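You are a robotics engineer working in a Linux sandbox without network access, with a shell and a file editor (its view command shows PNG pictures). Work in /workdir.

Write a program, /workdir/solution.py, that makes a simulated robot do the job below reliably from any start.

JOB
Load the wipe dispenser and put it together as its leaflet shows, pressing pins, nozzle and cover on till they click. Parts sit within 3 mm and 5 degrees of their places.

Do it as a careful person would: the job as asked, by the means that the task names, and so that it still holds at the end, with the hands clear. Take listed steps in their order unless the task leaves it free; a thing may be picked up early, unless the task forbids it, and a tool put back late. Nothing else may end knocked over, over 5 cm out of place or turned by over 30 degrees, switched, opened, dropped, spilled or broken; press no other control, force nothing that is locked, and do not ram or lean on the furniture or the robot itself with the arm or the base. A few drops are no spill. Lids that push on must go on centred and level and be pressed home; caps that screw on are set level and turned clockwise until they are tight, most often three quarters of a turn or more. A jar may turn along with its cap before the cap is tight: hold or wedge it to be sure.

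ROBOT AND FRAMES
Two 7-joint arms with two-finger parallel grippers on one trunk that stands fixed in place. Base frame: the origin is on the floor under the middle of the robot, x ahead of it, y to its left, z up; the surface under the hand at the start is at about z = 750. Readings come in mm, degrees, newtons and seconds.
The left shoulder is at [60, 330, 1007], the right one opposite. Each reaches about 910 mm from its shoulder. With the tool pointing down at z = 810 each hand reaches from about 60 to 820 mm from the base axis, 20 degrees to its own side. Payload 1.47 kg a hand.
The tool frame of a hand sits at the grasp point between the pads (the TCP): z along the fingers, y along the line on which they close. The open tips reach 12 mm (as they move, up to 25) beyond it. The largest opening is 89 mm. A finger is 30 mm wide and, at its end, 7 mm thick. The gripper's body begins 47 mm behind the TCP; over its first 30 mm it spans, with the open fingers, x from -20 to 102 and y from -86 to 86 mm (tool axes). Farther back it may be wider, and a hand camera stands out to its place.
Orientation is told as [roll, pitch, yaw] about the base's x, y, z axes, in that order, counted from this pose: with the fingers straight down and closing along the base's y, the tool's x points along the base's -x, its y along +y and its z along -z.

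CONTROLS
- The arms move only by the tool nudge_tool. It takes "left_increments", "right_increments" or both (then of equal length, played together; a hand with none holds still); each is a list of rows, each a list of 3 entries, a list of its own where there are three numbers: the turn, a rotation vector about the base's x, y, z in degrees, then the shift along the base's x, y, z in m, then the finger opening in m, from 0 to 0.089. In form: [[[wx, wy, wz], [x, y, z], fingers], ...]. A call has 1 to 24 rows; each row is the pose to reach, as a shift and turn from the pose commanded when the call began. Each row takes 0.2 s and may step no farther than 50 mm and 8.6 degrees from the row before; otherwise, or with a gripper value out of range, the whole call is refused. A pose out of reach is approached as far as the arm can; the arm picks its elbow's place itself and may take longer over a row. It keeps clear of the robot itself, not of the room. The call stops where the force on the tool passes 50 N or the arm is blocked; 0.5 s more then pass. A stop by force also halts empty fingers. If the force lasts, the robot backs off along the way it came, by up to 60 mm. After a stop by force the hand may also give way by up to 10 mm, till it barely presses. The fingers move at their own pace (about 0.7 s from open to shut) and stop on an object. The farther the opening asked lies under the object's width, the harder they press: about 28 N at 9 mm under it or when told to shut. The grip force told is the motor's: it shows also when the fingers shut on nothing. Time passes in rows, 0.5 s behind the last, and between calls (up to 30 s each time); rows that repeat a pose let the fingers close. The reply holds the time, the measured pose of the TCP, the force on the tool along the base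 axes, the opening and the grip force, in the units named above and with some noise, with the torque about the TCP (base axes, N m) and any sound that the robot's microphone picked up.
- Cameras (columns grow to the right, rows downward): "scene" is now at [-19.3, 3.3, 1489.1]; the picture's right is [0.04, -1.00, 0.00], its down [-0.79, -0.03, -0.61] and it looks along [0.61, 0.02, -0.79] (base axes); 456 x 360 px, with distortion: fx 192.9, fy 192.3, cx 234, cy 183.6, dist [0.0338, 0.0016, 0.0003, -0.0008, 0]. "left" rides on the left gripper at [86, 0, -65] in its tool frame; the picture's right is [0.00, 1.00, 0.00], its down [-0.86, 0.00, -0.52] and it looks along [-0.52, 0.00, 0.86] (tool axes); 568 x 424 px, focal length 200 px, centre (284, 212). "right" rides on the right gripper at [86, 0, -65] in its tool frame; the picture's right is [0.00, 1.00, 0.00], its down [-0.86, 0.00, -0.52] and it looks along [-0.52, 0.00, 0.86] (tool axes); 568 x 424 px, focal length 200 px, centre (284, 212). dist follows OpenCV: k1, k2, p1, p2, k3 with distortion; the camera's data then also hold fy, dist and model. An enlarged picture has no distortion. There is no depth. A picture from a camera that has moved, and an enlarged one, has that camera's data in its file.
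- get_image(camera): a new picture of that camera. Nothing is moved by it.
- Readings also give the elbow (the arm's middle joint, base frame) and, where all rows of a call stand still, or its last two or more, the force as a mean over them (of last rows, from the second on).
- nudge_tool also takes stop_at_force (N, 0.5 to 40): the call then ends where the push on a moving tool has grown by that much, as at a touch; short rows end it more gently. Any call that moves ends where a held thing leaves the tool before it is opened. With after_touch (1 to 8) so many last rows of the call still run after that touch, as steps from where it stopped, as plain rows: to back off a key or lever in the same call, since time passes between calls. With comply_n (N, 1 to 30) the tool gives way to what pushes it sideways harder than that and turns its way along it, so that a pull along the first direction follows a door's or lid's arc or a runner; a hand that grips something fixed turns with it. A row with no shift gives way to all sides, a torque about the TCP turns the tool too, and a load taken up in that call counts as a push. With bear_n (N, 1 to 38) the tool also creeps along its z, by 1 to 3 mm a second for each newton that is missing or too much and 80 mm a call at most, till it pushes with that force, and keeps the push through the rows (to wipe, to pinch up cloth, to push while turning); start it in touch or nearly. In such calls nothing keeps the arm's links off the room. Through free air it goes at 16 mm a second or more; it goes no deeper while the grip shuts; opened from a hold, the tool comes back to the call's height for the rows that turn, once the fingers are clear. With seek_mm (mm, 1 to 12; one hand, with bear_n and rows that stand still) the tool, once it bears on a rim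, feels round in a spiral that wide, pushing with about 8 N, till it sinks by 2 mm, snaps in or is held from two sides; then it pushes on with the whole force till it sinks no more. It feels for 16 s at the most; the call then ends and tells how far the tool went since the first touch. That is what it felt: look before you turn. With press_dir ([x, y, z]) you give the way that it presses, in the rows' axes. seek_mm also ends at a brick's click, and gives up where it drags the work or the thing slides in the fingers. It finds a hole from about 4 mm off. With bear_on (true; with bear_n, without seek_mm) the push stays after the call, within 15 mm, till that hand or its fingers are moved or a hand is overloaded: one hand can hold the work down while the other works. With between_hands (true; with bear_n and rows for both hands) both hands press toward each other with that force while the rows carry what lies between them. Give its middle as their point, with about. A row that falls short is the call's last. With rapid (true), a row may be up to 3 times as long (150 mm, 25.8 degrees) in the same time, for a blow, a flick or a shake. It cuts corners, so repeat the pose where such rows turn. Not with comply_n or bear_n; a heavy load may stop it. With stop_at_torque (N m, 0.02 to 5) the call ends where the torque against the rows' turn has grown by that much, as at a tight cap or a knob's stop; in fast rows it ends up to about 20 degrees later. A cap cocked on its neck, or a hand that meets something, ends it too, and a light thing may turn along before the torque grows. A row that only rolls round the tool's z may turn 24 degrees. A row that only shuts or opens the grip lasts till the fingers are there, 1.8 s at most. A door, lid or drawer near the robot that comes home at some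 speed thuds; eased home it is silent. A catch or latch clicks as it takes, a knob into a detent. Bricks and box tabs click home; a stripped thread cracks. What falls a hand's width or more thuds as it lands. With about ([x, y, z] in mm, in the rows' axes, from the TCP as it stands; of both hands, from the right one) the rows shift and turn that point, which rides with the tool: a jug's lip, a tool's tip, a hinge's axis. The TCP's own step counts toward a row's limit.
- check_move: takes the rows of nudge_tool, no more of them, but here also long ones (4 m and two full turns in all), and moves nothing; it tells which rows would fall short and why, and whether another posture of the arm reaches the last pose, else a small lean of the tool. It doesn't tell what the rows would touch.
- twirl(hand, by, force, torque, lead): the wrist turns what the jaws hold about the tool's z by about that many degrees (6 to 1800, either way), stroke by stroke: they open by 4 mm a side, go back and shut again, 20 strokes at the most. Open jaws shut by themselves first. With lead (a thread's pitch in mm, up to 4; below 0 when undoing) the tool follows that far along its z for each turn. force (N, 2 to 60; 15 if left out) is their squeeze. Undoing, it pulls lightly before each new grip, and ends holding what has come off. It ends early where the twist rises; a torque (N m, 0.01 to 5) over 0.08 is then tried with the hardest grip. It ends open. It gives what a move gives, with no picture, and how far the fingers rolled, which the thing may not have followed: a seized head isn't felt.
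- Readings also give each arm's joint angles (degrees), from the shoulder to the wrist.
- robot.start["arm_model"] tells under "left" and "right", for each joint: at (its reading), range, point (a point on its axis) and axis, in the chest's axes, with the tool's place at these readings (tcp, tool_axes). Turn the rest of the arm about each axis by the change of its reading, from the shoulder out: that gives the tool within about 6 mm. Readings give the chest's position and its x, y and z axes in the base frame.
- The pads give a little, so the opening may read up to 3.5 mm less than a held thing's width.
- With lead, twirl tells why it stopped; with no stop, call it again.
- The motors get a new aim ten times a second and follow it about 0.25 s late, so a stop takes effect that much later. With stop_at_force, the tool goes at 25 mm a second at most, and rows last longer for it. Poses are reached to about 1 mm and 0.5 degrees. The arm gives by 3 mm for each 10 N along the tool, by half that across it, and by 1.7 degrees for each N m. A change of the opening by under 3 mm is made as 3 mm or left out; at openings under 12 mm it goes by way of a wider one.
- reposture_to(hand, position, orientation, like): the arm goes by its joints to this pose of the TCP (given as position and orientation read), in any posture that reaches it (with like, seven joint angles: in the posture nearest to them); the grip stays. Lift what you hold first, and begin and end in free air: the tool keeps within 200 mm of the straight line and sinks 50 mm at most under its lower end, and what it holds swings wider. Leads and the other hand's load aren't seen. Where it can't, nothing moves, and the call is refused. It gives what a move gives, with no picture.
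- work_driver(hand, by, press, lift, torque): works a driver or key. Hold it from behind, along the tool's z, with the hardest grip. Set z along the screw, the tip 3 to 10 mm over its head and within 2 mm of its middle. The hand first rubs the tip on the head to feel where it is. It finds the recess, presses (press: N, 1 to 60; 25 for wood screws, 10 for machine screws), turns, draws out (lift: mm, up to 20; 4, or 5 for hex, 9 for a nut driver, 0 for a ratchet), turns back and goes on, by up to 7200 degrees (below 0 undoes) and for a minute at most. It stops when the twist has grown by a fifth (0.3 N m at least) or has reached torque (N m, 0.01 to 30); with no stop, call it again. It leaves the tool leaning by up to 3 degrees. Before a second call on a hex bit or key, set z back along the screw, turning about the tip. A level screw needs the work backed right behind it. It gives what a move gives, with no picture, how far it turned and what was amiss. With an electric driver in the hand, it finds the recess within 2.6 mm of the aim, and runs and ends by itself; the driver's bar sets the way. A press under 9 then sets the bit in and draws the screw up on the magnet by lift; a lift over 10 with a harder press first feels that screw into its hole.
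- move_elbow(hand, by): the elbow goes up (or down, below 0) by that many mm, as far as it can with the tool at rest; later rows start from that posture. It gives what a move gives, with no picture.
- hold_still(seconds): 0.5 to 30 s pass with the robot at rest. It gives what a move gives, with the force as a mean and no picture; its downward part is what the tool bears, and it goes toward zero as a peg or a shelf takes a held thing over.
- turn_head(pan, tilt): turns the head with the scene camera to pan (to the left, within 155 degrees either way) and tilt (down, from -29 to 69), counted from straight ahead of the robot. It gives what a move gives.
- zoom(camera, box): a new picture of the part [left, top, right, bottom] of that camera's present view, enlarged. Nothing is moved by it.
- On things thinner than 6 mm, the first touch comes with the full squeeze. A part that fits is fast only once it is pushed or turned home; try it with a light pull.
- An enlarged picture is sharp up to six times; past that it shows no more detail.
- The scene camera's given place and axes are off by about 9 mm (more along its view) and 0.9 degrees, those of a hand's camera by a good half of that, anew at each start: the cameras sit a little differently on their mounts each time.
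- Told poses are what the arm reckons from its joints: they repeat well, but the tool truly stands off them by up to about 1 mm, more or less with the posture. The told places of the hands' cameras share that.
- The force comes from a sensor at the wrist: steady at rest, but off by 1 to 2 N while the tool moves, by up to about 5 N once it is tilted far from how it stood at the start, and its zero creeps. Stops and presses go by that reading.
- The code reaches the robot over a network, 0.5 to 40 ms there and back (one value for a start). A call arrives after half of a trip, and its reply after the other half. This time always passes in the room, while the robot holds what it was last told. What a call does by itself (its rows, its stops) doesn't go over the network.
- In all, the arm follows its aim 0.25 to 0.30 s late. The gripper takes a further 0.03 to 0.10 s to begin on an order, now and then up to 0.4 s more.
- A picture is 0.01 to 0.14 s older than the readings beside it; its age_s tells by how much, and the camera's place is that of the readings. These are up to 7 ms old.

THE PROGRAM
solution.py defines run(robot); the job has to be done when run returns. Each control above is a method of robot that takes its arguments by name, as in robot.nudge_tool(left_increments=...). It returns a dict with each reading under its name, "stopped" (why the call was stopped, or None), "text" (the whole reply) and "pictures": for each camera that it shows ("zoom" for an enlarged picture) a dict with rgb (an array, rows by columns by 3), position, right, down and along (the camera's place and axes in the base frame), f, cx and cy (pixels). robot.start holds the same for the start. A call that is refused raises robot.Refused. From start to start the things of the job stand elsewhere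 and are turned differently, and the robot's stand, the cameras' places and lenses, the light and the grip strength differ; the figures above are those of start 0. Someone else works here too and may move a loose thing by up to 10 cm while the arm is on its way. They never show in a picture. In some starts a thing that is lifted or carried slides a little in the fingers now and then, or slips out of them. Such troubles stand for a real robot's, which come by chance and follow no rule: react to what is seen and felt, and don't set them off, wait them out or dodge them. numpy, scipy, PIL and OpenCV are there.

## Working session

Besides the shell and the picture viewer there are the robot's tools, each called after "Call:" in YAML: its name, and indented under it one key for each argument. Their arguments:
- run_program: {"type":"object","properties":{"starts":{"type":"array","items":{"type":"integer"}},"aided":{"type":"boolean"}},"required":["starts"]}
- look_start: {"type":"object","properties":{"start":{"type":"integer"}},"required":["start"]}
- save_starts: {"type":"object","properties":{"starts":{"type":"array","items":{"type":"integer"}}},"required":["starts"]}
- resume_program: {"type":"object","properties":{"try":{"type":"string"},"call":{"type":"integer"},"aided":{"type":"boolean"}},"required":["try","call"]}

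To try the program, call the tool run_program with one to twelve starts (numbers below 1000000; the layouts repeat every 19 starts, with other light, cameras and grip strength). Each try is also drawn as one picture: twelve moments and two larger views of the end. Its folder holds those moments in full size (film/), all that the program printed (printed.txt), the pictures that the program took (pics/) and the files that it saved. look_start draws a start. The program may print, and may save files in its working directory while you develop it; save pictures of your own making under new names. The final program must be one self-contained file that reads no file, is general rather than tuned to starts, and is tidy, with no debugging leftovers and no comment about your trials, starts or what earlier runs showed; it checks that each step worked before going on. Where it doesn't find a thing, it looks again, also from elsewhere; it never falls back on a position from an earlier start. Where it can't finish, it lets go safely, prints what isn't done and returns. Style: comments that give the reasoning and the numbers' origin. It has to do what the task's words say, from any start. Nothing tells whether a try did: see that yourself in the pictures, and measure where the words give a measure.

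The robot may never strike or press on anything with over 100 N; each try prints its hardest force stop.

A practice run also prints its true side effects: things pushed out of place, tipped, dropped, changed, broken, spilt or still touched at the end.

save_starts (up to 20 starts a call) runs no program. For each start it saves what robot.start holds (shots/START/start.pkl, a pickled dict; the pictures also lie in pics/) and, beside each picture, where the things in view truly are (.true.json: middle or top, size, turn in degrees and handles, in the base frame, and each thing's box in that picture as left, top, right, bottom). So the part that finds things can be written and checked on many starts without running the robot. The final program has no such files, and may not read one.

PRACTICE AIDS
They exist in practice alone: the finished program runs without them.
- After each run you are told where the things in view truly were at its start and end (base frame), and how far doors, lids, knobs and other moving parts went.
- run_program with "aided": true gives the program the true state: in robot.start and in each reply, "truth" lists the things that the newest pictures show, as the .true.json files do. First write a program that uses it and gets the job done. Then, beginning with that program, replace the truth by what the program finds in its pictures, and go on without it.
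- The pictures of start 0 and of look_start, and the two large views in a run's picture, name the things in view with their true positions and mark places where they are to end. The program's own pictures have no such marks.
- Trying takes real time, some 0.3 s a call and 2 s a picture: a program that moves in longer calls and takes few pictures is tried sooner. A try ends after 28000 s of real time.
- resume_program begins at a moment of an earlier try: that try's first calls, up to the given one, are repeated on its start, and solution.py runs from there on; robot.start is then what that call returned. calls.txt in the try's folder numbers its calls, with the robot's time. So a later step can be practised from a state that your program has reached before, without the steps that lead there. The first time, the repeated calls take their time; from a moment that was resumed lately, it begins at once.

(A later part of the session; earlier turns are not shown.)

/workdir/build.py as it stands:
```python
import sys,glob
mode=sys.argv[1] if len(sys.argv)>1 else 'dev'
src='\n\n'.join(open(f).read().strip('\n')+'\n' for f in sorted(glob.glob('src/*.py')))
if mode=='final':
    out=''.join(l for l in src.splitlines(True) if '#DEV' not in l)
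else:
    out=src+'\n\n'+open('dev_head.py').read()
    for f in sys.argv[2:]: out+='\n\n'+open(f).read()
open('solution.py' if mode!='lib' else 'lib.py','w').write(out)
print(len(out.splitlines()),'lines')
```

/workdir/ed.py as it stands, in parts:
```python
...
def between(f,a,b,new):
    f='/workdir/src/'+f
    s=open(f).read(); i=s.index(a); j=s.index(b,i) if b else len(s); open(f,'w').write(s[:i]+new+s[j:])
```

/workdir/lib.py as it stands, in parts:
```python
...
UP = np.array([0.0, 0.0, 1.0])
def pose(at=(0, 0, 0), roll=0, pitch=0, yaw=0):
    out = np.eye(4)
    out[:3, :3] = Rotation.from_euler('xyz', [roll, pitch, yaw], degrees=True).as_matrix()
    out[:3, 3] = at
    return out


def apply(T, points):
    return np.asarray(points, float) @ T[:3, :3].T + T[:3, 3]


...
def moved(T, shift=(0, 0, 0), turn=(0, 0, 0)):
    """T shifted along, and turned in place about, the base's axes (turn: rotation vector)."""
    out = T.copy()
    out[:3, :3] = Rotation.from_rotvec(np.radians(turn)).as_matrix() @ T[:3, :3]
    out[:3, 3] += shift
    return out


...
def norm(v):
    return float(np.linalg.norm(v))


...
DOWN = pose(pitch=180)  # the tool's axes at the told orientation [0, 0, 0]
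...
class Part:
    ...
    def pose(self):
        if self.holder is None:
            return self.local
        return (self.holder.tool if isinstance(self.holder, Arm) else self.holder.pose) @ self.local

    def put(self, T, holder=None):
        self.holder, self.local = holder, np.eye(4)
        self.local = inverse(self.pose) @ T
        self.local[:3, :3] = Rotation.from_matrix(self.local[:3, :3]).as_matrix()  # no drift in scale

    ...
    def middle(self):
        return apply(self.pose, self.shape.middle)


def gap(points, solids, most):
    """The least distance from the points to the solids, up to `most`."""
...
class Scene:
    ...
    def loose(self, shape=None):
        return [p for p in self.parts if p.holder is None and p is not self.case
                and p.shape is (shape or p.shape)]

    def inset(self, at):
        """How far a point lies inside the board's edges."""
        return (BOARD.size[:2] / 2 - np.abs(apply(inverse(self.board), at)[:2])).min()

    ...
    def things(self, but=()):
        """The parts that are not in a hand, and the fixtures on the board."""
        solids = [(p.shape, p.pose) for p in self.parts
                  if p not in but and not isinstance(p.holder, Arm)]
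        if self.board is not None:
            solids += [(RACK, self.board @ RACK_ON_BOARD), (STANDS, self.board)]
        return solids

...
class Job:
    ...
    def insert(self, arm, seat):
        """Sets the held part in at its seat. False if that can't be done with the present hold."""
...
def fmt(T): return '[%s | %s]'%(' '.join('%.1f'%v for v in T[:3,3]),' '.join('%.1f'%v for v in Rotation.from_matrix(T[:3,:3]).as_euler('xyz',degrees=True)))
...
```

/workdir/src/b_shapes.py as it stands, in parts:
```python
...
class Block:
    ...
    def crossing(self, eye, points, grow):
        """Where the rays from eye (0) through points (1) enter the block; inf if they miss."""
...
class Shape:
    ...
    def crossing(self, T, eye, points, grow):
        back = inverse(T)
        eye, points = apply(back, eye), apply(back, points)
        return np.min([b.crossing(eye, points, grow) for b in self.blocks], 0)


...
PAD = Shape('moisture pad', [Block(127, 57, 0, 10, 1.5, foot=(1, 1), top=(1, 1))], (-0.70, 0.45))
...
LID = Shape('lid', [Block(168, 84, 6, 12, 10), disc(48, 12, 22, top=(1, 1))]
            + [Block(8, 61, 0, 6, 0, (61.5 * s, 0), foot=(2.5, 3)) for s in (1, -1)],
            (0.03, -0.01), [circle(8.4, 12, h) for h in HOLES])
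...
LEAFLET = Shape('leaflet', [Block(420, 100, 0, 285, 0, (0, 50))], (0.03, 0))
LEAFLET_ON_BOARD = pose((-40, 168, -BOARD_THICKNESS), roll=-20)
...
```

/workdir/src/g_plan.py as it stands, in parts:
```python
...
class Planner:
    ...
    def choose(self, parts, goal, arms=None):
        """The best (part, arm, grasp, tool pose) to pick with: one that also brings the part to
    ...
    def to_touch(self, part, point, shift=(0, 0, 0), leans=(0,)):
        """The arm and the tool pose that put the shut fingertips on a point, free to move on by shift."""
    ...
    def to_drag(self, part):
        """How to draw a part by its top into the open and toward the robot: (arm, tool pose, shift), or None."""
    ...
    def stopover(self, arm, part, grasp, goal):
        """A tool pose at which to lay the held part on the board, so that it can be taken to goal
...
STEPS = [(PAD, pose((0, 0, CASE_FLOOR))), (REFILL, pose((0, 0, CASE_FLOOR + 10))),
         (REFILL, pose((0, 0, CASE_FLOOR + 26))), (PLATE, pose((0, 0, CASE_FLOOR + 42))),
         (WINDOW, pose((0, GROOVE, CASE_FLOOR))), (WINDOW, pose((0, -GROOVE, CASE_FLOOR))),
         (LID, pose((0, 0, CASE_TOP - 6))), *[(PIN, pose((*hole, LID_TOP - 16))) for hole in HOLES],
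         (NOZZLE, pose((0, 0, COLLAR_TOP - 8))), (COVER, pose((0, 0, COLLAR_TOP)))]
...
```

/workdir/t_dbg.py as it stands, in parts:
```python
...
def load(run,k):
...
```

```bash
cd /workdir; cat src/f_find.py src/c_vision.py
```

```text
# ---------------------------------------------------------------- finding parts

CELL = 2.0  # mm, of the map onto which pictures are laid


def grid(x, y):
    return np.stack(np.meshgrid(x, y, [0.0]), -1)[:, :, 0]


MAP = grid(np.arange(-500, 500, CELL), np.arange(-300, 300, CELL))


def level(length, width, beyond=np.nan):
    """Heights over the map: 0 in a rectangle round its middle. Where they are NaN, nothing is sought."""
    return np.where((np.abs(MAP[..., :2]) < (length / 2, width / 2)).all(-1), 0, beyond)


GROUND = level(*BOARD.size[:2], -BOARD_THICKNESS) + level(1000, BOARD.size[1] + 2 * TABLE_FRONT + 16)
# The faces by which a part is spotted from above: length, width, corner radius, height, the
# range of its log brightness over the wood's, and the least score. The steel plate mirrors:
# either it is bright, or it looks like the wood and its collar is dark.
FACES = {CASE: [(168, 84, 10, 55, -1.2, 1, 0.25)], LID: [(168, 84, 10, 12, 0, 2, 0.65)],
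         REFILL: [(124, 56, 1, 16, 0.1, 2, 0.7)], PAD: [(127, 57, 1, 16, -1, 1, 0.7)],
         PLATE: [(124, 56, 6, 3, -1, 2, 0.55), (68, 24, 12, 12, -3, -0.35, 0.5)],
         COVER: [(48, 48, 24, 12, -0.55, 1, 0.6)], NOZZLE: [(38, 38, 19, 10, -1.5, 1, 0.45)],
         PIN: [(16, 16, 8, 8, -3, -0.15, 0.3)], WINDOW: [(58, 56, 1, 4, -0.5, 1, 0.5)]}


@lru_cache(maxsize=None)
def stencil(length, width, radius, yaw):
    """A filter that gives the mean over a face less half the mean over a band round it."""
    cells = int((np.hypot(length, width) / 2 + 8) / CELL)
    side = np.arange(-cells, cells + 1) * CELL
    d = Block(length, width, -99, 99, radius).distance(apply(pose(yaw=-yaw), grid(side, side)))
    face, band = d < 0, (d > 2) & (d < 8)
    return (face / face.sum() - 0.5 * band / band.sum()).astype(np.float32)


def tinted(colour, shape, behind):
    """Where colours are those of the shape rather than of what lies behind it.

    Glare and blur draw a tint toward the latter, so only nearness to that counts against it."""
    off, off_behind = (np.linalg.norm(colour[..., :2] - c, axis=-1) for c in (shape.tint, behind))
    return (off < 0.2 + 0.45 * norm(shape.tint)) & (off < 1.2 * off_behind)


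def spots(shot, shape, frame, floor, known=()):
    """Places and headings, best first, where the shape's colour fills a face of its size.

    Searched is the floor, which is told in `frame`, except where known things show."""
    for length, width, radius, height, dark, bright, least in FACES[shape]:
        points = apply(frame, MAP + (height + np.nan_to_num(floor))[..., None] * UP)
        uv = shot.project(points)[0]
        seen = shot.inside(uv) & np.isfinite(floor)
        if not (seen & (floor == 0)).any():
            return
        colour = pick_pixels(shot.colours, uv)
        wood = np.median(colour[seen & (floor == 0)], 0)
        light = (colour[..., 2] - wood[2]) / SHADE
        mask = seen & tinted(colour, shape, wood[:2]) & (light > dark) & (light < bright)
        for other, T in [*shot.screens, *known]:
            mask[mask] = np.isinf(other.crossing(T, shot.camera[:3, 3], points[mask], 2.0))
        yaws = range(0, 180, 6) if length > width else [0]
        scores = np.array([cv2.filter2D(mask.astype(np.float32), -1, stencil(length, width, radius, yaw),
                                        borderType=cv2.BORDER_CONSTANT) for yaw in yaws])
        best, turn = scores.max(0), np.take(yaws, scores.argmax(0))
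        for _ in range(8):
            cell = np.unravel_index(best.argmax(), best.shape)
            if best[cell] < least:
                break
            yield points[cell], heading(frame[:3, 0]) + turn[cell]
            best[np.linalg.norm(MAP - MAP[cell], axis=-1) < max(width, length / 2)] = 0


LEVEL = (30, 30, 0.5, 0.3, 0.3, 30)  # the slack of a thing that lies flat at a known height
TIPPED = (30, 30, 1.5, 15, 15, 30)
ASKEW = (30, 30, 10, 20, 20, 30)  # of one that has come to lie on other things
SLOTTED = (10, 10, 0.5, 5, 2, 3)  # of a window in its holder, in its own axes


def locate(scene, shape, shot, at, yaw, others):
    """The best fitting of the ways in which a part may lie on the ground where the shot shows `at`.

    Returns its pose and the support. The rarer ways have to fit better by their handicap."""
    sight = at - shot.camera[:3, 3]
    sight /= norm(sight)
    local = apply(inverse(scene.board), at)
    grounds = [scene.ground() + [(STANDS, scene.board)] * (shape is PAD)]
    if scene.inset(at) < 25 and shape.span < 45:  # it may lie low behind the board's edge
        grounds.append(scene.ground()[1:])
    if shape is PIN:  # it is spotted by its head
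        ways = [(pose(pitch=90, yaw=a), LEVEL, 0) for a in range(0, 360, 30)]
        ways.append((pose(pitch=180), LEVEL, 0.05))
    else:
        flat = [pose(roll=90, yaw=yaw + a) for a in (0, 90)] if shape is WINDOW else [pose(yaw=yaw)]
        ways = [(moved(A, turn=a * UP), LEVEL, 0) for A in flat for a in ((0,) if shape.round else (0, -4, 4))]
        for axis in np.flatnonzero(np.abs(local[:2]) > BOARD.size[:2] / 2 - 0.6 * shape.span):
            hinge = np.cross(UP, scene.board[:3, axis]) * np.sign(local[axis])  # the board's edge
            ways += [(moved(A, turn=tip * hinge), TIPPED, 0.05) for A in flat for tip in (8, 22, 36)]
    results = [(pose(at), 0.0)]
    for (A, slack, handicap), under in itertools.product(ways, grounds):
        T = moved(A, at - apply(A, shape.middle + 6 * (shape is PIN) * UP))
        T, share = fit(shape, settle(shape, T, sight, under), [shot], slack, others, shift=5 + shape.span / 8)
        if slack is TIPPED:
            T, share = fit(shape, settle(shape, T, sight, under), [shot], slack, others)
        # It can't be inside the board, or in the air before the table.
        if (gap(apply(T, shape.skin), scene.ground(), 0) > -3.5
                and apply(inverse(scene.board) @ T, shape.middle)[1] > -BOARD.size[1] / 2 - TABLE_FRONT - 3):
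            results.append((T, share - handicap))
    return max(results, key=lambda result: result[1])


class Evidence:
    """What a shot tells, on a coarse grid, about a shape whose pose is unknown."""

    STRIDE = 3

    def __init__(self, shot, shape, solids):
        self.shot, camera = shot, shot.camera
        uv = grid(*(np.arange(self.STRIDE / 2, n, self.STRIDE) for n in PICTURE))[..., :2]
        rays = np.dstack([(uv - shot.centre) / shot.f, np.ones(uv.shape[:2])]).reshape(-1, 3)
        solids = [*shot.screens, *solids]
        depths = np.array([s.crossing(T, camera[:3, 3], apply(camera, rays), 0) for s, T in solids])
        nearest, self.depth = depths.argmin(0), depths.min(0).reshape(uv.shape[:2])
        colour = pick_pixels(shot.colours, uv).reshape(-1, 3)
        wood = np.median(colour[np.array([s in (BOARD, TABLE) for s, _ in solids])[nearest], :2], 0)
        behind = np.array([s.tint or wood for s, _ in solids])[nearest]
        # Before a thing of the same colour, the shape's colour proves next to nothing.
        proof = np.where(np.linalg.norm(behind - shape.tint, axis=1) < 0.15, 0.15, 1)
        self.gain = np.where(tinted(colour, shape, behind), proof, -1).reshape(uv.shape[:2])

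    def at(self, points):
        """1 for points that show in the shape's colour, -1 in another, 0 for hidden ones."""
        uv, depth = self.shot.project(points)
        column, row = np.moveaxis(np.clip(uv, 0, PICTURE - 3).astype(int) // self.STRIDE, -1, 0)
        return self.gain[row, column] * (self.shot.inside(uv) & (depth < self.depth[row, column] + 1))


def swarm(shape, shots, solids, centre):
    """Poses, best first, in which the shape covers most of what has its colour in all the shots.

    Searched is every turn and every place within 150 mm of centre and 110 mm over the table.
    The best of many random poses each climb on by random steps that get smaller."""
    views, dice = [Evidence(shot, shape, solids) for shot in shots], np.random.default_rng(0)
    points, normals = shape.surface[0] - shape.middle, shape.surface[1]

    def score(middles, turns):
        world, total = middles[:, None] + points @ turns.swapaxes(1, 2), 0
        for view in views:
            sight = view.shot.camera[:3, 3] - middles
            # Each point counts by the size at which its patch of the surface shows.
            sight = np.einsum('ij,ijk->ik', sight / np.linalg.norm(sight, axis=1, keepdims=True) ** 3, turns)
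            total = total + (view.at(world) * np.maximum(sight @ normals.T, 0)).sum(1)
        return total

    middles = (*centre[:2], TABLE_TOP) + dice.uniform((-150, -150, 0), (150, 150, 110), (300000, 3))
    middles = middles[np.argsort(-sum(view.at(middles) for view in views))[:int(60 * shape.span)]]
    turns = Rotation.from_quat(dice.normal(size=(len(middles), 4))).as_matrix()
    best = np.argsort(-score(middles, turns))[:60]
    middles, turns = middles[best], turns[best]
    for size in np.geomspace(0.3, 0.02, 16):  # of the span, and in radians
        steps = dice.normal(0, size, (len(middles), 30, 6)) * (dice.random((len(middles), 30, 6)) < 0.6)
        steps[:, 0] = 0
        middles = (middles[:, None] + 0.7 * shape.span * steps[..., :3]).reshape(-1, 3)
        turns = Rotation.from_rotvec(steps[..., 3:].reshape(-1, 3)).as_matrix() @ np.repeat(turns, 30, 0)
        scores = score(middles, turns).reshape(-1, 30)
        order = np.argsort(-scores.max(1))[:max(len(scores) - 3, 20)]
        best = 30 * order + scores.argmax(1)[order]
        middles, turns = middles[best], turns[best]
    for middle, turn in zip(middles, turns):
        T = np.eye(4)
        T[:3] = np.column_stack([turn, middle - turn @ shape.middle])
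        yield T


def discover(scene, shape, shots, centre):
    """The pose of a part that may lie anyhow near centre, from shots of several sides, and its support."""
    others = scene.screens()
    solids = scene.things() + scene.ground() + [(LEAFLET, scene.board @ LEAFLET_ON_BOARD)]
    best = (None, 0.0)
    for T in swarm(shape, shots, solids + [(BEYOND, scene.board)], centre):
        T = fit(shape, T, shots, ASKEW, others, 2 + shape.span / 15)[0]
        share = np.median([support(shape, T, shot, others, 1.0) or 0.0 for shot in shots])
        if share > best[1] and -3.5 < gap(apply(T, shape.skin), solids, 9) < 5:  # it rests on something
            best = (T, share)
        if best[1] > 0.92:
            break
    T = best[0]
    if shape in SLABS and T is not None and T[2, 2] < 0:  # both its sides are alike
        best = (T @ pose(shape.middle * 2, roll=180), best[1])
    return best
# ---------------------------------------------------------------- pictures and model fits

PICTURE = np.array([568, 424])
MOUNT = pose((86, 0, -65), roll=-31.15, yaw=90)  # a hand camera (right, down, along) as told
SHADE = 0.35  # weight of brightness beside tint: shadows change the former, hardly the latter
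GRAIN = 1.5  # grey levels by which neighbouring pixels differ even after smoothing


def colours(rgb):
    """Per pixel (log R/G, log B/G, weighted log brightness); +4 calms the grain in the dark."""
    x = rgb.astype(np.float32) + 4
    return np.dstack([np.log(x[..., 0] / x[..., 1]), np.log(x[..., 2] / x[..., 1]),
                      SHADE * np.log(x.mean(2))])


def pick_pixels(image, uv):
    """Interpolated values at picture coordinates, which count from the picture's corner."""
    uv = (uv - 0.5).astype(np.float32)
    return cv2.remap(image, uv[..., 0], uv[..., 1], cv2.INTER_LINEAR,
                     borderMode=cv2.BORDER_REPLICATE)


class Shot:
    """One picture of a hand camera; `screens` are the (shape, pose) pairs that may hide things.

    The camera's place is reckoned from the told tool pose, so that what is measured in
    the picture shares the small errors of the poses to which the arm is then sent."""

    def __init__(self, picture, arm, screens=()):
        self.rgb = cv2.GaussianBlur(picture['rgb'].astype(np.float32), (0, 0), 0.7)
        self.f, self.centre = picture['f'], np.array([picture['cx'], picture['cy']])
        self.arm, self.tool, self.screens = arm, arm.tool, list(screens)

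    @property
    def camera(self):
        return self.tool @ self.arm.mount

    @cached_property
    def colours(self):
        return colours(self.rgb)

    def project(self, points):
        local = apply(inverse(self.camera), points)
        depth = np.maximum(local[..., 2], 1.0)
        return self.centre + self.f * local[..., :2] / depth[..., None], depth

    def inside(self, uv, border=4):
        return ((uv > border) & (uv < np.array(self.rgb.shape[1::-1]) - border)).all(-1)

    def hidden(self, points, others=(), grow=1.0):
        out = np.zeros(len(points), bool)
        for shape, T in [*self.screens, *others]:
            out |= shape.crossing(T, self.camera[:3, 3], points, grow) < 1
        return out


class Edges:
    """The edges that a shape at a pose should show in a shot: its outline and its rims."""

    def __init__(self, shot, shape, T, others=()):
        self.shot, self.shape = shot, shape
        p, t, length, n0, n1, rim = shape.samples
        eye = shot.camera[:3, 3]
        sight = apply(inverse(T), eye) - p
        f0, f1 = (n0 * sight).sum(1), (n1 * sight).sum(1)
        keep = np.flatnonzero(np.where(rim, f0 > 0.2 * np.linalg.norm(sight, axis=1), f0 * f1 < 0))
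        keep = keep[shot.inside(shot.project(apply(T, p[keep]))[0])]
        world = apply(T, p[keep])
        own = shape.crossing(T, eye, world, -0.1)
        keep = keep[np.where(rim[keep], own > 1, np.isinf(own)) & ~shot.hidden(world, others)]
        self.local, self.rim, self.length = p[keep] @ shape.strain, rim[keep], length[keep]
        self.world = apply(T, self.local)
        self.uv, depth = shot.project(self.world)
        self.scale = shot.f / depth  # pixels per mm
        way = shot.project(apply(T, self.local + 0.5 * t[keep]))[0] - self.uv
        self.length = self.length * np.linalg.norm(way, axis=1) / (0.5 * self.scale)
        normal = way[:, ::-1] * (1, -1) / (np.linalg.norm(way, axis=1, keepdims=True) + 1e-9)
        outward = np.abs(f1[keep, None]) * n0[keep] + np.abs(f0[keep, None]) * n1[keep]
        outward /= np.linalg.norm(outward, axis=1, keepdims=True) + 1e-9
        out = shot.project(apply(T, self.local + 0.5 * outward))[0] - self.uv
        self.normal = normal * np.where((normal * out).sum(1) < 0, -1, 1)[:, None]

    def strength(self, inner, outer):
        """How much a step from colour inner to outer looks like one of these edges.

        An outline has the part's tint on its inner side; a rim is any step in brightness."""
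        rim = self.rim.reshape((-1,) + (1,) * (inner.ndim - 2))
        off_in, off_out = (np.linalg.norm(c[..., :2] - self.shape.tint, axis=-1) for c in (inner, outer))
        slack = 0.12 + 0.4 * norm(self.shape.tint)
        gate = np.clip(2 - off_in / slack, 0.1, 1) * np.clip(1 + (off_out - off_in) / 0.08, 0.1, 1)
        step = np.linalg.norm(outer - inner, axis=-1)
        return np.where(rim, step, step * gate)

    def search(self, reach):
        """For each sample the way (pixels along its normal) to the edge, and that edge's strength."""
        wide = np.maximum(reach * self.scale, 2.0)
        steps = np.arange(-int(wide.max()) - 4, int(wide.max()) + 5, dtype=float)
        uv = self.uv[:, None] + steps[:, None] * self.normal[:, None]
        aside = 1.2 * self.normal[:, None, ::-1] * (1, -1)
        rgb = sum(pick_pixels(self.shot.rgb, uv + k * aside) for k in (-1, 0, 1)) / 3
        c = colours(rgb)
        grain = GRAIN / (4 + (rgb[:, :-4] + rgb[:, 4:]).mean(2) / 2)
        strength = np.maximum(self.strength(c[:, :-4], c[:, 4:]) - grain, 0) + 1e-4
        place = steps[2:-2]
        best = np.argmax(np.sqrt(strength) * np.exp(-0.5 * (place / wide[:, None]) ** 2)
                         * (np.abs(place) <= wide[:, None]), 1)
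        # Logarithms draw a blurred edge toward its dark side, so its exact place is
        # taken from the plain colour step, by a parabola through the steepest slope.
        rows = np.arange(len(best))
        way = rgb[rows, best + 4] - rgb[rows, best]
        slope = np.einsum('ijk,ik->ij', rgb[:, 3:-1] - rgb[:, 1:-3], way)
        near = np.clip(best[:, None] + np.arange(-1, 2), 1, len(place) - 2)
        peak = near[rows, np.argmax(slope[rows[:, None], near], 1)]
        a, b, d = (slope[rows, peak + k] for k in (-1, 0, 1))
        fine = np.clip(0.5 * (a - d) / np.minimum(a - 2 * b + d, -1e-6), -1, 1)
        return place[peak] + fine, strength[rows, best]

    def sensitivity(self, origin):
        """Pixels along the normals per mm of shift and per degree of turn about origin."""
        R = self.shot.camera[:3, :3]
        ray = (self.uv - self.shot.centre) / self.shot.f
        push = (np.column_stack([self.normal, -(self.normal * ray).sum(1)]) @ R.T) * self.scale[:, None]
        return np.hstack([push, np.radians(np.cross(self.world - origin, push))])

    def best_shift(self, reach):
        """The shift across the view, up to reach, that lays the most samples on edges."""
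        scale = float(np.median(self.scale))
        stride = max(scale * reach / 14, 1.0)
        soft = cv2.GaussianBlur(self.shot.colours, (0, 0), 0.7 * stride)
        line = np.arange(-reach * scale, reach * scale + 1, stride)
        grid = np.stack(np.meshgrid(line, line), -1).reshape(-1, 2)
        uv, step = self.uv[:, None] + grid, (1 + stride) * self.normal[:, None]
        strength = self.strength(pick_pixels(soft, uv - step), pick_pixels(soft, uv + step))
        best = grid[np.argmax(self.length @ np.sqrt(np.minimum(strength, 0.4)))]
        return self.shot.camera[:3, :2] @ best / scale


EDGE_MIN = 0.025  # colour steps under this are the pattern of the wood
FREE = (30, 30, 30, 30, 30, 30)  # how far a pose may be off: mm along, degrees about x, y, z


def weigh(edges, gap, strength, reach):
    """Weights that mute faint edges and those much farther off than the search expects.

    Neighbouring samples err alike, so a quarter span of edge counts as one measurement."""
    tolerance = np.maximum(0.35 * reach * edges.scale, 0.7)
    return (4 * edges.length / edges.shape.span * np.clip(strength / EDGE_MIN - 0.7, 0, 1)
            / (1 + (gap / tolerance) ** 2) ** 2 / tolerance ** 2)


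def fit(shape, T, shots, slack=FREE, others=(), reach=3.0, shift=0.0, axes=np.eye(3)):
    """Moves the pose T till the shape's edges lie on those in the shots.

    slack tells, along and about `axes`, how far T may be off; reach is the first search
    width at the edges, after a coarse shift of up to `shift`. Returns the pose and the
    share of the visible edges that then lie on a real one."""
    first = T
    frame = np.kron(np.eye(2), axes)
    prior = frame @ np.diag(1 / np.square(np.array(slack, float))) @ frame.T
    if shift:
        edges = Edges(shots[0], shape, T, others)
        if len(edges.uv) < 8:
            return T, 0.0
        way = edges.best_shift(shift)
        sight = apply(T, shape.middle) - shots[0].camera[:3, 3]
        if slack[2] < 3 and axes[2, 2] > 0.99:  # a thing of known height slides along the view
            way -= sight * way[2] / sight[2]
        first = T = moved(T, way)
    for width in np.geomspace(reach, 0.6, 8):
        origin = apply(T, shape.middle)
        gone = np.r_[origin - apply(first, shape.middle), offset(first, T)[1]]
        H, g = prior.copy(), -prior @ gone
        if shape.round:  # its spin can't be seen
            H[3:, 3:] += 10 * np.outer(T[:3, 2], T[:3, 2])
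        for shot in shots:
            edges = Edges(shot, shape, T, others)
            if len(edges.uv) >= 8:
                gap, strength = edges.search(width)
                J, w = edges.sensitivity(origin), weigh(edges, gap, strength, width)
                H += J.T @ (w[:, None] * J)
                g += J.T @ (w * gap)
        step = np.linalg.solve(H, g)
        T = moved(T, turn=step[3:])
        T[:3, 3] += origin + step[:3] - apply(T, shape.middle)
    shares = [support(shape, T, shot, others, 0.5 * len(shots)) for shot in shots]
    return T, min((share for share in shares if share is not None), default=0.0)


def support(shape, T, shot, others, within):
    """The share of the shape's visible edges that the shot shows `within` so many mm, or a pixel.

    One view fits to 0.5 mm; each further one disagrees with it by about as much again.
    None if too little of the shape is in sight to tell."""
    edges = Edges(shot, shape, T, others)
    if edges.length.sum() < 1.2 * shape.span:
        return None
    gap, strength = edges.search(within + 0.4)
    good = (np.abs(gap) < np.maximum(within * edges.scale, 1.0)) & (strength > EDGE_MIN)
    return float(edges.length[good].sum() / edges.length.sum())


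def calibrate(arm, views):
    """Finds how the camera sits on its mount from (shot, pose of the case fitted in it) pairs.

    With the right mount all views agree on one upright pose of the case. Returns that pose
    and the remaining scatter in mm."""
    marks = []
    for shot, T in views:
        edges = Edges(shot, CASE, T)
        gap, strength = edges.search(0.6)
        marks.append((shot, edges, edges.uv + gap[:, None] * edges.normal,
                      np.sqrt(weigh(edges, gap, strength, 0.6))))
    start = arm.mount
    mean = np.mean([T[:3, 3] for _, T in views], 0)
    yaw = heading(views[0][1][:3, 0])

    def misses(x):
        arm.mount = start @ moved(np.eye(4), x[:3], x[3:6])
        case = pose(mean + x[6:9], yaw=yaw + x[9])
        return np.concatenate([w * ((shot.project(apply(case, e.local))[0] - uv) * e.normal).sum(1)
                               for shot, e, uv, w in marks] + [x[:3] / 10, x[3:6]])

    x = np.zeros(10)
    for _ in range(4):
        r = misses(x)
        J = np.transpose([(misses(x + 1e-3 * d) - r) / 1e-3 for d in np.eye(10)])
        x -= np.linalg.lstsq(J, r, rcond=None)[0]
    r = misses(x)
    scatter = np.sqrt(r @ r / sum((w * e.scale) @ (w * e.scale) for _, e, _, w in marks))
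    return pose(mean + x[6:9], yaw=yaw + x[9]), float(scatter)
```

```bash
cd /workdir; cat dev_head.py x_run.py x_drop.py /tmp/p1.py sm.sh lg.sh t_dbg.py t_flat.py ed.py; ls runs | tail -20
```

```text
import pickle, time, sys, traceback
SHOTS=[]; TRUTH={}; T0=time.time(); VERBOSE=True
import warnings; warnings.simplefilter('ignore')
def fmt(T): return '[%s | %s]'%(' '.join('%.1f'%v for v in T[:3,3]),' '.join('%.1f'%v for v in Rotation.from_matrix(T[:3,:3]).as_euler('xyz',degrees=True)))
NCALL=[0]; LOG=open('log.txt','w') if __name__!='lib' else sys.stdout
def log(*a):
    print('%4d'%NCALL[0],*[fmt(x) if isinstance(x,np.ndarray) and x.shape==(4,4) else (np.round(x,2) if isinstance(x,(float,np.ndarray)) else x) for x in a],flush=True,file=LOG)
def trace(arm,n,opt):
    NCALL[0]+=1
    if VERBOSE or arm.stopped:
        extra=[l for l in arm.text.split('\n') if 'sound' in l.lower() or 'heard' in l.lower() or 'click' in l.lower()]
        log('     .',arm.side[0],n,opt or '',arm.tool@DOWN,'F',arm.force,'w',arm.opening,arm.squeeze,'q',arm.joints.round().astype(int).tolist(),(arm.stopped or '')[:110],*extra)
def keep(shot,reply):
    NCALL[0]+=1
    p=reply['pictures']['zoom']
    shot.n=len(SHOTS)
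    SHOTS.append(dict(jpg=cv2.imencode('.png',p['rgb'])[1],f=p['f'],cx=p['cx'],cy=p['cy'],side=shot.arm.side,tool=shot.tool,opening=shot.arm.opening,mount=shot.arm.mount,truth=reply.get('truth'),call=NCALL[0],marks=[],screens=[(s.name,T) for s,T in shot.screens]))
    if reply.get('truth'): TRUTH['last']=reply['truth']
def mark(shot,shape,T,q=None):
    if hasattr(shot,'n'): SHOTS[shot.n]['marks'].append((shape.name,T,q)); SHOTS[shot.n]['mount']=shot.arm.mount
def dump(extra=None): pickle.dump(dict(shots=SHOTS,hunts=HUNTS,extra=extra),open('shots.pkl','wb'))
def hunted(scene,shape,shots,point,T,share):
    HUNTS.append(dict(shape=shape.name,shots=[s.n for s in shots],point=point,T=T,share=share,board=scene.board,parts=[(p.shape.name,p.pose,p.holder is not None) for p in scene.parts],call=NCALL[0]))
    if T is not None:
        for s in shots: mark(s,shape,T,share)
HUNTS=[]
def save(job,k):
    sc=job.scene
    st=dict(arms=[dict(mount=a.mount,aim=a.aim,order=a.order) for a in job.arms],board=sc.board,
        parts=[(p.shape.name,p.local,p.holder is not None) for p in sc.parts],active=sc.active and sc.active.side,k=k,ncall=NCALL[0],start={x:v for x,v in START[0].items() if x!='truth'} if k<=0 else None)
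    pickle.dump(st,open('state%02d.pkl'%k,'wb'))
    log('STATE',k)
START=[None]
def restore(robot,path,k):
    st=pickle.load(open(f'{path}/state{k:02d}.pkl','rb')); first=pickle.load(open(f'{path}/state00.pkl','rb'))['start']
    class R: start=first
    job=Job(R); now=robot.hold_still(seconds=0.5); START[0]=first; sc=job.scene
    SH={v.name:v for v in globals().values() if isinstance(v,Shape)}
    for a,d in zip(job.arms,st['arms']): a.robot=robot; a.note(now); a.__dict__.update(d)
    sc.board=st['board']
    for n,T,inside in st['parts']:
        p=Part(SH[n],T); sc.parts.append(p)
        if n=='case': sc.case=p
        if inside: p.holder=sc.case
        if inside and n=='lid': sc.lid=p
    sc.active={a.side:a for a in job.arms}.get(st['active']); NCALL[0]=st['ncall']+1
    job.todo=job.todo[max(k,0):]
    return job
RESUME=None; LAST=13
def hook(job,k): pass
def run(robot):
    job=None
    try:
        if RESUME: job=restore(robot,*RESUME)
        else:
            START[0]=robot.start; job=Job(robot)
            job.persist(job.eyes.prepare); save(job,-1)
        if not RESUME or RESUME[1]<0: job.persist(job.secure)
        while 13-len(job.todo)<LAST:
            save(job,13-len(job.todo)); hook(job,13-len(job.todo)); job.persist(job.step)
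        save(job,LAST)
        job.scene.travel(job.scene.active,job.scene.active.rest)
        print('DONE')
    except Exception as e: traceback.print_exc(file=LOG); print('FAILED at',job and 13-len(job.todo),repr(e)[:100])
    log('real',time.time()-T0); dump()
import zlib
DROP={'now':False,'set':None,'g':None}
PICK=lambda g: set(g.choice(4,1).tolist())|{4,5}
def hook(job,k):
    if DROP['set'] is None:
        g=DROP['g']=np.random.default_rng(zlib.crc32(START[0]['pictures']['scene']['rgb'].tobytes()))
        DROP['set']=PICK(g); print('drops',sorted(DROP['set']))
    DROP['now']=k in DROP['set']
_swing=Arm.swing
def swing(self,target,joints):
    if not(self.held and DROP['now']): return _swing(self,target,joints)
    DROP['now']=False; g=DROP['g']
    way=[self.chain.place(q)[0] for q in np.linspace(self.joints,joints,8)[1:-1]]
    P=[T for e in zip([self.aim,*way],[*way,target]) for T in line(*e,45)]
    k=int(len(P)*g.uniform(0.45,1.0))
    if k>16: self.play(P[:k-12]); P=P[k-12:]; k=12
    P=(P+[P[-1]]*4)[:k+4]; w=min(self.opening+25,89)
    rows=[[t.tolist(),(s/1000).tolist(),(w if i>=k-2 else self.order)/1000] for i,(s,t) in enumerate(offset(self.aim,T) for T in P)]
    self.note(self.robot.nudge_tool(**{f'{self.side}_increments':rows})); self.aim=self.tool; trace(self,len(rows),'DROP')
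    raise Slipped('DROPPED '+self.held.shape.name)
Arm.swing=swing
PICK=lambda g: {int(g.choice(4)),int(g.choice([4,5])),int(g.choice([6,6,7,9,11,12]))}
#!/bin/bash
# sm.sh PREFIX : retries per run
for d in /workdir/runs/$1*/; do echo "== $(basename $d) $(tail -1 $d/printed.txt | cut -c1-90)"; grep 'RETRY\|swing refused\| drag \| hunt ' $d/log.txt | sed -E 's/ RETRY the / /; s/\[[^]]*\]//g; s/ +/ /g' | cut -c1-75 | head -${N:-14} | tr '\n' ';'; echo; done
#!/bin/bash
# lg.sh RUN [from to] : log without the move trace
f=$(ls -d /workdir/runs/$1*/log.txt | tail -1)
if [ -n "$2" ]; then awk -v a=$2 -v b=${3:-99999} '$1+0>=a && $1+0<=b || $1+0==0' $f | cut -c1-${W:-170}; else grep -v '     \. ' $f | cut -c1-${W:-150}; fi
import sys,pickle
from lib import *
import lib
SH={v.name:v for v in vars(lib).values() if isinstance(v,Shape)}
def load(run,k):
    import glob
    path=sorted(glob.glob(f'/workdir/runs/{run}*'))[-1]
    st=pickle.load(open(f'{path}/state{k:02d}.pkl','rb')); first=pickle.load(open(f'{path}/state00.pkl','rb'))['start']
    class R: start=first
    job=Job(R); sc=job.scene
    for a,d in zip(job.arms,st['arms']):
        a.__dict__.update(d); side=np.sign(a.chain.shoulder[1]); a.tool=a.aim=pose((350, side * 350, 1040), yaw=side * 60) @ DOWN
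    sc.board=st['board']
    for n,T,inside in st['parts']:
        p=Part(SH[n],T); sc.parts.append(p)
        if n=='case': sc.case=p
        if inside: p.holder=sc.case
        if inside and n=='lid': sc.lid=p
    job.todo=job.todo[k:]
    return job
from t_plan import *
# planning for slabs that lie flat near the case
bad=0
for seed in range(int(sys.argv[1]),int(sys.argv[2])):
    g=np.random.default_rng(seed); sc,case=world(seed%19)
    sh=[WINDOW,WINDOW,REFILL,PLATE,WINDOW,PAD][seed%6]
    sc.parts=[p for p in sc.parts if p.shape not in (PAD,REFILL,WINDOW,PLATE)]
    for _ in range(1000):
        A=case.pose@pose((g.uniform(-170,120),g.uniform(0,110),0),yaw=g.uniform(0,360))@(pose(roll=90) if sh is WINDOW else pose())
        A=moved(A,A[:3,3]-apply(A,sh.middle)); A=settle(sh,raised(A,30),-UP,sc.ground())
        if 0.5<gap(apply(A,sh.skin),sc.things()+sc.walls(sc.arms[0]),99)<40 and gap(apply(case.pose,CASE.skin),[(sh,A)],99)>0: break
    part=Part(sh,A); sc.parts.append(part); pl=Planner(sc); m0=apply(inverse(case.pose),part.middle); t0=time.time()
    seat=[s for x,s in STEPS if x is sh][-(seed//6%2)]; goal=case.pose@seat; o=''
    try:
      for k in range(4):
        plan=pl.choose([part],goal)
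        if not plan:
            d=pl.to_drag(part) or fail(); part.put(moved(part.pose,d[2])); o+='D'; continue
        part,arm,gr,T=plan
        o+=arm.side[0]+'%.0f'%gr.cost
        A=T@inverse(gr.tool); keep=arm.tool; arm.tool=T; part.put(A,arm)
        if gr.final and pl.to_put(arm,part,gr.tool,gr.width,raised(goal,gr.short)): arm.tool=keep; break
        arm.tool=pl.stopover(arm,part,gr,goal); P=part.pose
        part.put(settle(sh,P,-UP,sc.ground())); arm.tool=keep; o+='>'
      else: o+='LOOP'
    except Retry as e: o+='FAIL '+str(e)
    if 'FAIL' in o or 'LOOP' in o: bad+=1; print('\n',seed,sh.name,m0.round(),sc.board[:2,3],o,'%.0fs'%(time.time()-t0),flush=True)
    else: print(o+'(%.0fs)'%(time.time()-t0),end=' ',flush=True)
print('bad',bad)
def sub(f,a,b,n=1):
    f='/workdir/src/'+f if '/' not in f and f[1]=='_' and f[0] in 'abcdefghij' else f
    s=open(f).read(); assert s.count(a)>=1,(f,a[:80]); open(f,'w').write(s.replace(a,b) if n==0 else s.replace(a,b,n))
def between(f,a,b,new):
    f='/workdir/src/'+f
    s=open(f).read(); i=s.index(a); j=s.index(b,i) if b else len(s); open(f,'w').write(s[:i]+new+s[j:])
026_start53
026_start54
026_start55
026_start56
027_start57
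027_start58
027_start60
027_start63
027_start69
027_start73
028_start59
028_start61
028_start62
028_start65
028_start66
028_start70
028_start71
028_start75
029_start59
029_start62
```

```bash
cd /workdir; ./lg.sh 029_start62 | tail -42; cat t_plan.py | head -50
```

```text
  93 drag moisture pad [700.5 218.6 762.2 | -0.0 0.0 -18.5] [30.31 17.5   0.  ]
  96 far [699.6 217.6 762.3 | 0.2 -0.1 -18.6] 1.0
 100 RETRY the moisture pad lies where the fingers do not fit
 104 spot moisture pad [710.6 225.9 762.2 | -0.0 -0.0 -20.4] 1.0
 104 found moisture pad [710.6 225.9 762.2 | -0.0 -0.0 -20.4]
 104 drag moisture pad [710.6 225.9 762.2 | -0.0 -0.0 -20.4] [ 30.31 -17.5    0.  ]
 107 far [710.5 224.9 762.2 | 0.1 -0.0 -20.3] 0.99
 111 RETRY the moisture pad lies where the fingers do not fit
 115 spot moisture pad [717.2 216.0 762.2 | -0.0 -0.0 -12.6] 0.97
 115 found moisture pad [717.2 216.0 762.2 | -0.0 -0.0 -12.6]
 115 drag moisture pad [717.2 216.0 762.2 | -0.0 -0.0 -12.6] [-17.5   30.31   0.  ]
 118 far [716.6 214.9 762.0 | 0.1 -0.0 -12.5] 1.0
 122 RETRY the moisture pad lies where the fingers do not fit
 126 spot moisture pad [705.5 239.0 762.3 | 0.0 -0.0 -16.0] 1.0
 126 found moisture pad [705.5 239.0 762.3 | 0.0 -0.0 -16.0]
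 126 drag moisture pad [705.5 239.0 762.3 | 0.0 -0.0 -16.0] [ 30.31 -17.5    0.  ]
 128 far [706.5 239.6 762.4 | -0.1 0.0 -15.9] 0.99
 132 RETRY the moisture pad lies where the fingers do not fit
 136 spot moisture pad [721.2 226.7 762.2 | -0.0 -0.0 -11.4] 1.0
 136 found moisture pad [721.2 226.7 762.2 | -0.0 -0.0 -11.4]
 136 RETRY the moisture pad lies where the fingers do not fit
 139 spot moisture pad [721.3 226.5 762.2 | -0.0 -0.0 -11.5] 1.0
 139 found moisture pad [721.3 226.5 762.2 | -0.0 -0.0 -11.5]
 139 RETRY the moisture pad lies where the fingers do not fit
 142 spot moisture pad [721.1 226.4 762.2 | -0.0 -0.0 -11.4] 1.0
 142 found moisture pad [721.1 226.4 762.2 | -0.0 -0.0 -11.4]
 142 RETRY the moisture pad lies where the fingers do not fit
Traceback (most recent call last):
  File "solution.py", line 2135, in run
    save(job,13-len(job.todo)); hook(job,13-len(job.todo)); job.persist(job.step)
                                                            ~~~~~~~~~~~^^^^^^^^^^
  File "solution.py", line 2038, in persist
    raise trouble
  File "solution.py", line 2034, in persist
    return action()
  File "solution.py", line 1980, in step
    arm = self.carrier or self.pick(self.scene.loose(shape), goal)
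                          ~~~~~~~~~^^^^^^^^^^^^^^^^^^^^^^^^^^^^^^^
  File "solution.py", line 1712, in pick
    raise Retry(f'the {parts[0].shape.name} lies where the fingers do not fit')
<run_path>.Retry: the moisture pad lies where the fingers do not fit
 142 real 238.27
from vw import *
import json,time
NAME={'dispenser lid':LID,'weight plate':PLATE,'wipe refill':REFILL,'moisture pad':PAD,'nozzle cover':COVER,'nozzle':NOZZLE,'corner pin':PIN,'side window':WINDOW}
def fail(): raise Retry("nograsp")
def world(st):
    start=pickle.load(open(f'shots/{st}/start.pkl','rb')); r=FA(); r.start=start
    arms=[Arm(r,s) for s in('left','right')]
    for a in arms: a.tool=a.aim=a.rest
    tr=json.load(open(f'shots/{st}/pics/000_scene.true.json'))['things']
    b=[x for x in tr if 'board' in x['name']][0]['centre']
    sc=Scene(arms); sc.board=pose((b[0],b[1],762),yaw=-90); case=sc.case=Part(CASE,sc.board@CASE_ON_BOARD); sc.parts=[case]
    for x in tr:
        sh=NAME.get(x['name'])
        if not sh: continue
        A=pose(yaw=x['yaw']); c=np.array(x['centre'])
        if sh is PIN: A=pose(pitch=x['tilt'],yaw=x['yaw'])
        elif x['tilt']>2: A=moved(A,turn=(0,x['tilt']*np.sign(c[0]-b[0]),0))
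        sc.parts.append(Part(sh,moved(A,c-apply(A,sh.middle))))
        if sh is not WINDOW and sh is not PAD: sc.parts[-1].put(settle(sh,sc.parts[-1].pose,-UP,sc.ground()))
    return sc,case
if __name__=='__main__':
  for st in map(int,sys.argv[1:]):
    sc,case=world(st); pl=Planner(sc); out=[]; t0=time.time()
    for sh,seat in STEPS:
        goal=case.pose@seat; o=sh.name.split()[-1][:3]+':'; t1=time.time()
        try:
          for k in range(3):
            part,arm,g,T=pl.choose(sc.loose(sh),goal) or fail()
            o+=arm.side[0]+('%.0f'%g.cost if g.cost else '')+'(%.0f)'%(pl.to_take(arm,part,g)[0])
            A=T@inverse(g.tool); keep=arm.tool; arm.tool=T; part.put(A,arm)
            if g.final and pl.to_put(arm,part,g.tool,g.width,raised(goal,g.short)): arm.tool=keep; break
            arm.tool=pl.stopover(arm,part,g,goal); P=part.pose
            if sh is PIN: P=pose(P[:3,3],pitch=90,yaw=heading(P[:3,2]))
            part.put(settle(sh,P,-UP,sc.ground())); arm.tool=keep; o+='>'
          else: o+='LOOP'
        except Retry as e: o+='FAIL '+str(e); part=([p for p in sc.parts if p.shape is sh and p.holder is not case])[0]
        part.put(case.pose@seat,case); out.append(o+('[%.0fs]'%(time.time()-t1) if time.time()-t1>5 else ''))
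    print(st,'%.0fs'%(time.time()-t0),' '.join(out),flush=True)
```

```bash
cd /workdir; python3 build.py final; cp solution.py /tmp/final_a.py; python3 -m pyflakes solution.py 2>&1 | head; python3 -c "import solution" ; grep -n "log(\|mark(\|trace(\|keep(" solution.py | head
```

```text
2037 lines
python3.13: No module named pyflakes
349:    return np.dstack([np.log(x[..., 0] / x[..., 1]), np.log(x[..., 2] / x[..., 1]),
350:                      SHADE * np.log(x.mean(2))])
```

```bash
cd /workdir; cat > /tmp/e.py <<'EOF'
import sys; sys.path.insert(0,'/workdir')
from ed import *
between('g_plan.py','    def to_drag(self, part):','    def stopover(','''    def to_drag(self, part):
        """How to draw a part by its top into the open and toward the robot: (arm, tool pose, shift), or None."""
        scene, shape = self.scene, part.shape
        others = scene.things([part]) + [(LEAFLET, scene.board @ LEAFLET_ON_BOARD)]

        def space(shift):
            return gap(apply(moved(part.pose, shift), shape.skin), others, 50)

        def worth(shift):
            """It is enough if one end gets free. Past x = 600 the arms reach down only in few ways."""
            ends = apply(moved(part.pose, shift), shape.middle + np.outer((-0.4, 0.4), (shape.size[0], 0, 0)))
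            return (max(gap(end[None], others, 80) for end in ends) + min(scene.inset(part.middle + shift), 40)
                    - norm(shift) / 8 - max(part.middle[0] + shift[0] - 600, 0) / 2)

        # On its way it may graze something by 3 mm: it then turns about the fingertips.
        shifts = [pose(yaw=yaw)[:3, 0] * way for yaw in range(0, 360, 10) for way in (35, 70, 110, 150)]
        shifts = [shift for shift in shifts if scene.inset(part.middle + shift) > 20 and space(shift) > 0
                  and all(space(k * shift) > min(space(0 * UP), 0) - 3 for k in np.linspace(0.1, 0.9, 9))]
        for shift in sorted(shifts, key=worth, reverse=True)[:12]:
            # The lid's middle is open.
            for along in ((0, 40, -40) if shape.span > 60 else (0,))[shape is LID:]:
                point = apply(part.pose, shape.middle + (along, 0, 0))
                point[2] += 100 * (1 - shape.crossing(part.pose, point + 100 * UP, point[None], 0.1)[0])
                if touch := self.to_touch(part, point, shift, (0, 15, 30)):
                    return (*touch, shift)
        return None

''')
EOF
python3 /tmp/e.py; python3 build.py lib; cat > /tmp/t.py <<'EOF'
import sys; sys.path.insert(0,'/workdir')
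from t_dbg import *
import time
job=load('029_start62',0); sc=job.scene; pl=job.planner
pad=sc.loose(PAD)[0]; print(sc.case.pose[:3,3], sc.board[:3,3])
for at,yaw in (((700.5,218.6,762.2),-18.5),((721,226,762.2),-11.4),((705.5,239,762.2),-16)):
    pad.put(pose(at,yaw=yaw)); t=time.time()
    d=pl.to_drag(pad); print(d and (d[0].side,fmt(d[1]@DOWN),d[2]),time.time()-t)
    if d:
        pad.put(moved(pad.pose,d[2])); p=pl.choose([pad],sc.case.pose@STEPS[0][1]); print(p and (p[1].side,p[2].final))
EOF
OMP_NUM_THREADS=1 python3 /tmp/t.py
```

```text
2100 lines
[649.71683769 109.71544055 762.28299321] [604.71757456 109.97296371 762.28299321]
None 0.056984901428222656
('left', '[721.0 226.0 796.9 | 0.0 -0.0 -120.0]', array([-12.15537244,  68.93654271,   0.        ])) 0.12018585205078125
('left', True)
None 0.0625600814819336
```

```bash
cd /workdir; cat >> /tmp/t.py <<'EOF'
for p in sc.parts: print(p.shape.name, p.middle.round())
pad.put(pose((700.5,218.6,762.2),yaw=-18.5))
others = sc.things([pad]) + [(LEAFLET, sc.board @ LEAFLET_ON_BOARD)]
for yaw in range(90,200,10):
    print(yaw,[round(gap(apply(moved(pad.pose, pose(yaw=yaw)[:3,0]*w), PAD.skin), others, 50)) for w in (0,10,20,35,50,70,110,150)])
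EOF
OMP_NUM_THREADS=1 python3 /tmp/t.py
```

```text
[649.71683769 109.71544055 762.28299321] [604.71757456 109.97296371 762.28299321]
None 0.06366872787475586
('left', '[721.0 226.0 796.9 | 0.0 -0.0 -120.0]', array([-12.15537244,  68.93654271,   0.        ])) 0.1697392463684082
('left', True)
None 0.0654294490814209
case [650. 110. 798.]
lid [ 700. -116.  773.]
nozzle cover [ 547. -207.  775.]
nozzle [ 521. -142.  771.]
corner pin [ 626. -225.  770.]
corner pin [553. -63. 770.]
corner pin [572. -99. 770.]
corner pin [476. -49. 770.]
weight plate [532. 190. 769.]
moisture pad [706. 239. 767.]
wipe refill [610. 324. 770.]
wipe refill [489. 377. 770.]
side window [606. 436. 792.]
side window [607. 477. 792.]
90 [0, 8, 5, -3, -3, -5, -6, -6]
100 [0, 6, 1, -4, -6, -6, -6, -6]
110 [0, 5, 0, -6, -6, -6, -6, -6]
120 [0, 4, -3, -6, -6, -6, -6, -6]
130 [0, 3, -3, -6, -6, -6, -6, -6]
140 [0, 2, -6, -6, -6, -6, -6, -6]
150 [0, 1, -5, -6, -6, -6, -6, -6]
160 [0, 1, -6, -6, -6, -6, -6, -6]
170 [0, -1, -6, -6, -6, -9, -6, 0]
180 [0, -3, -6, -9, -9, -9, -9, -4]
190 [0, -4, -8, -8, -8, -8, -8, -8]
```

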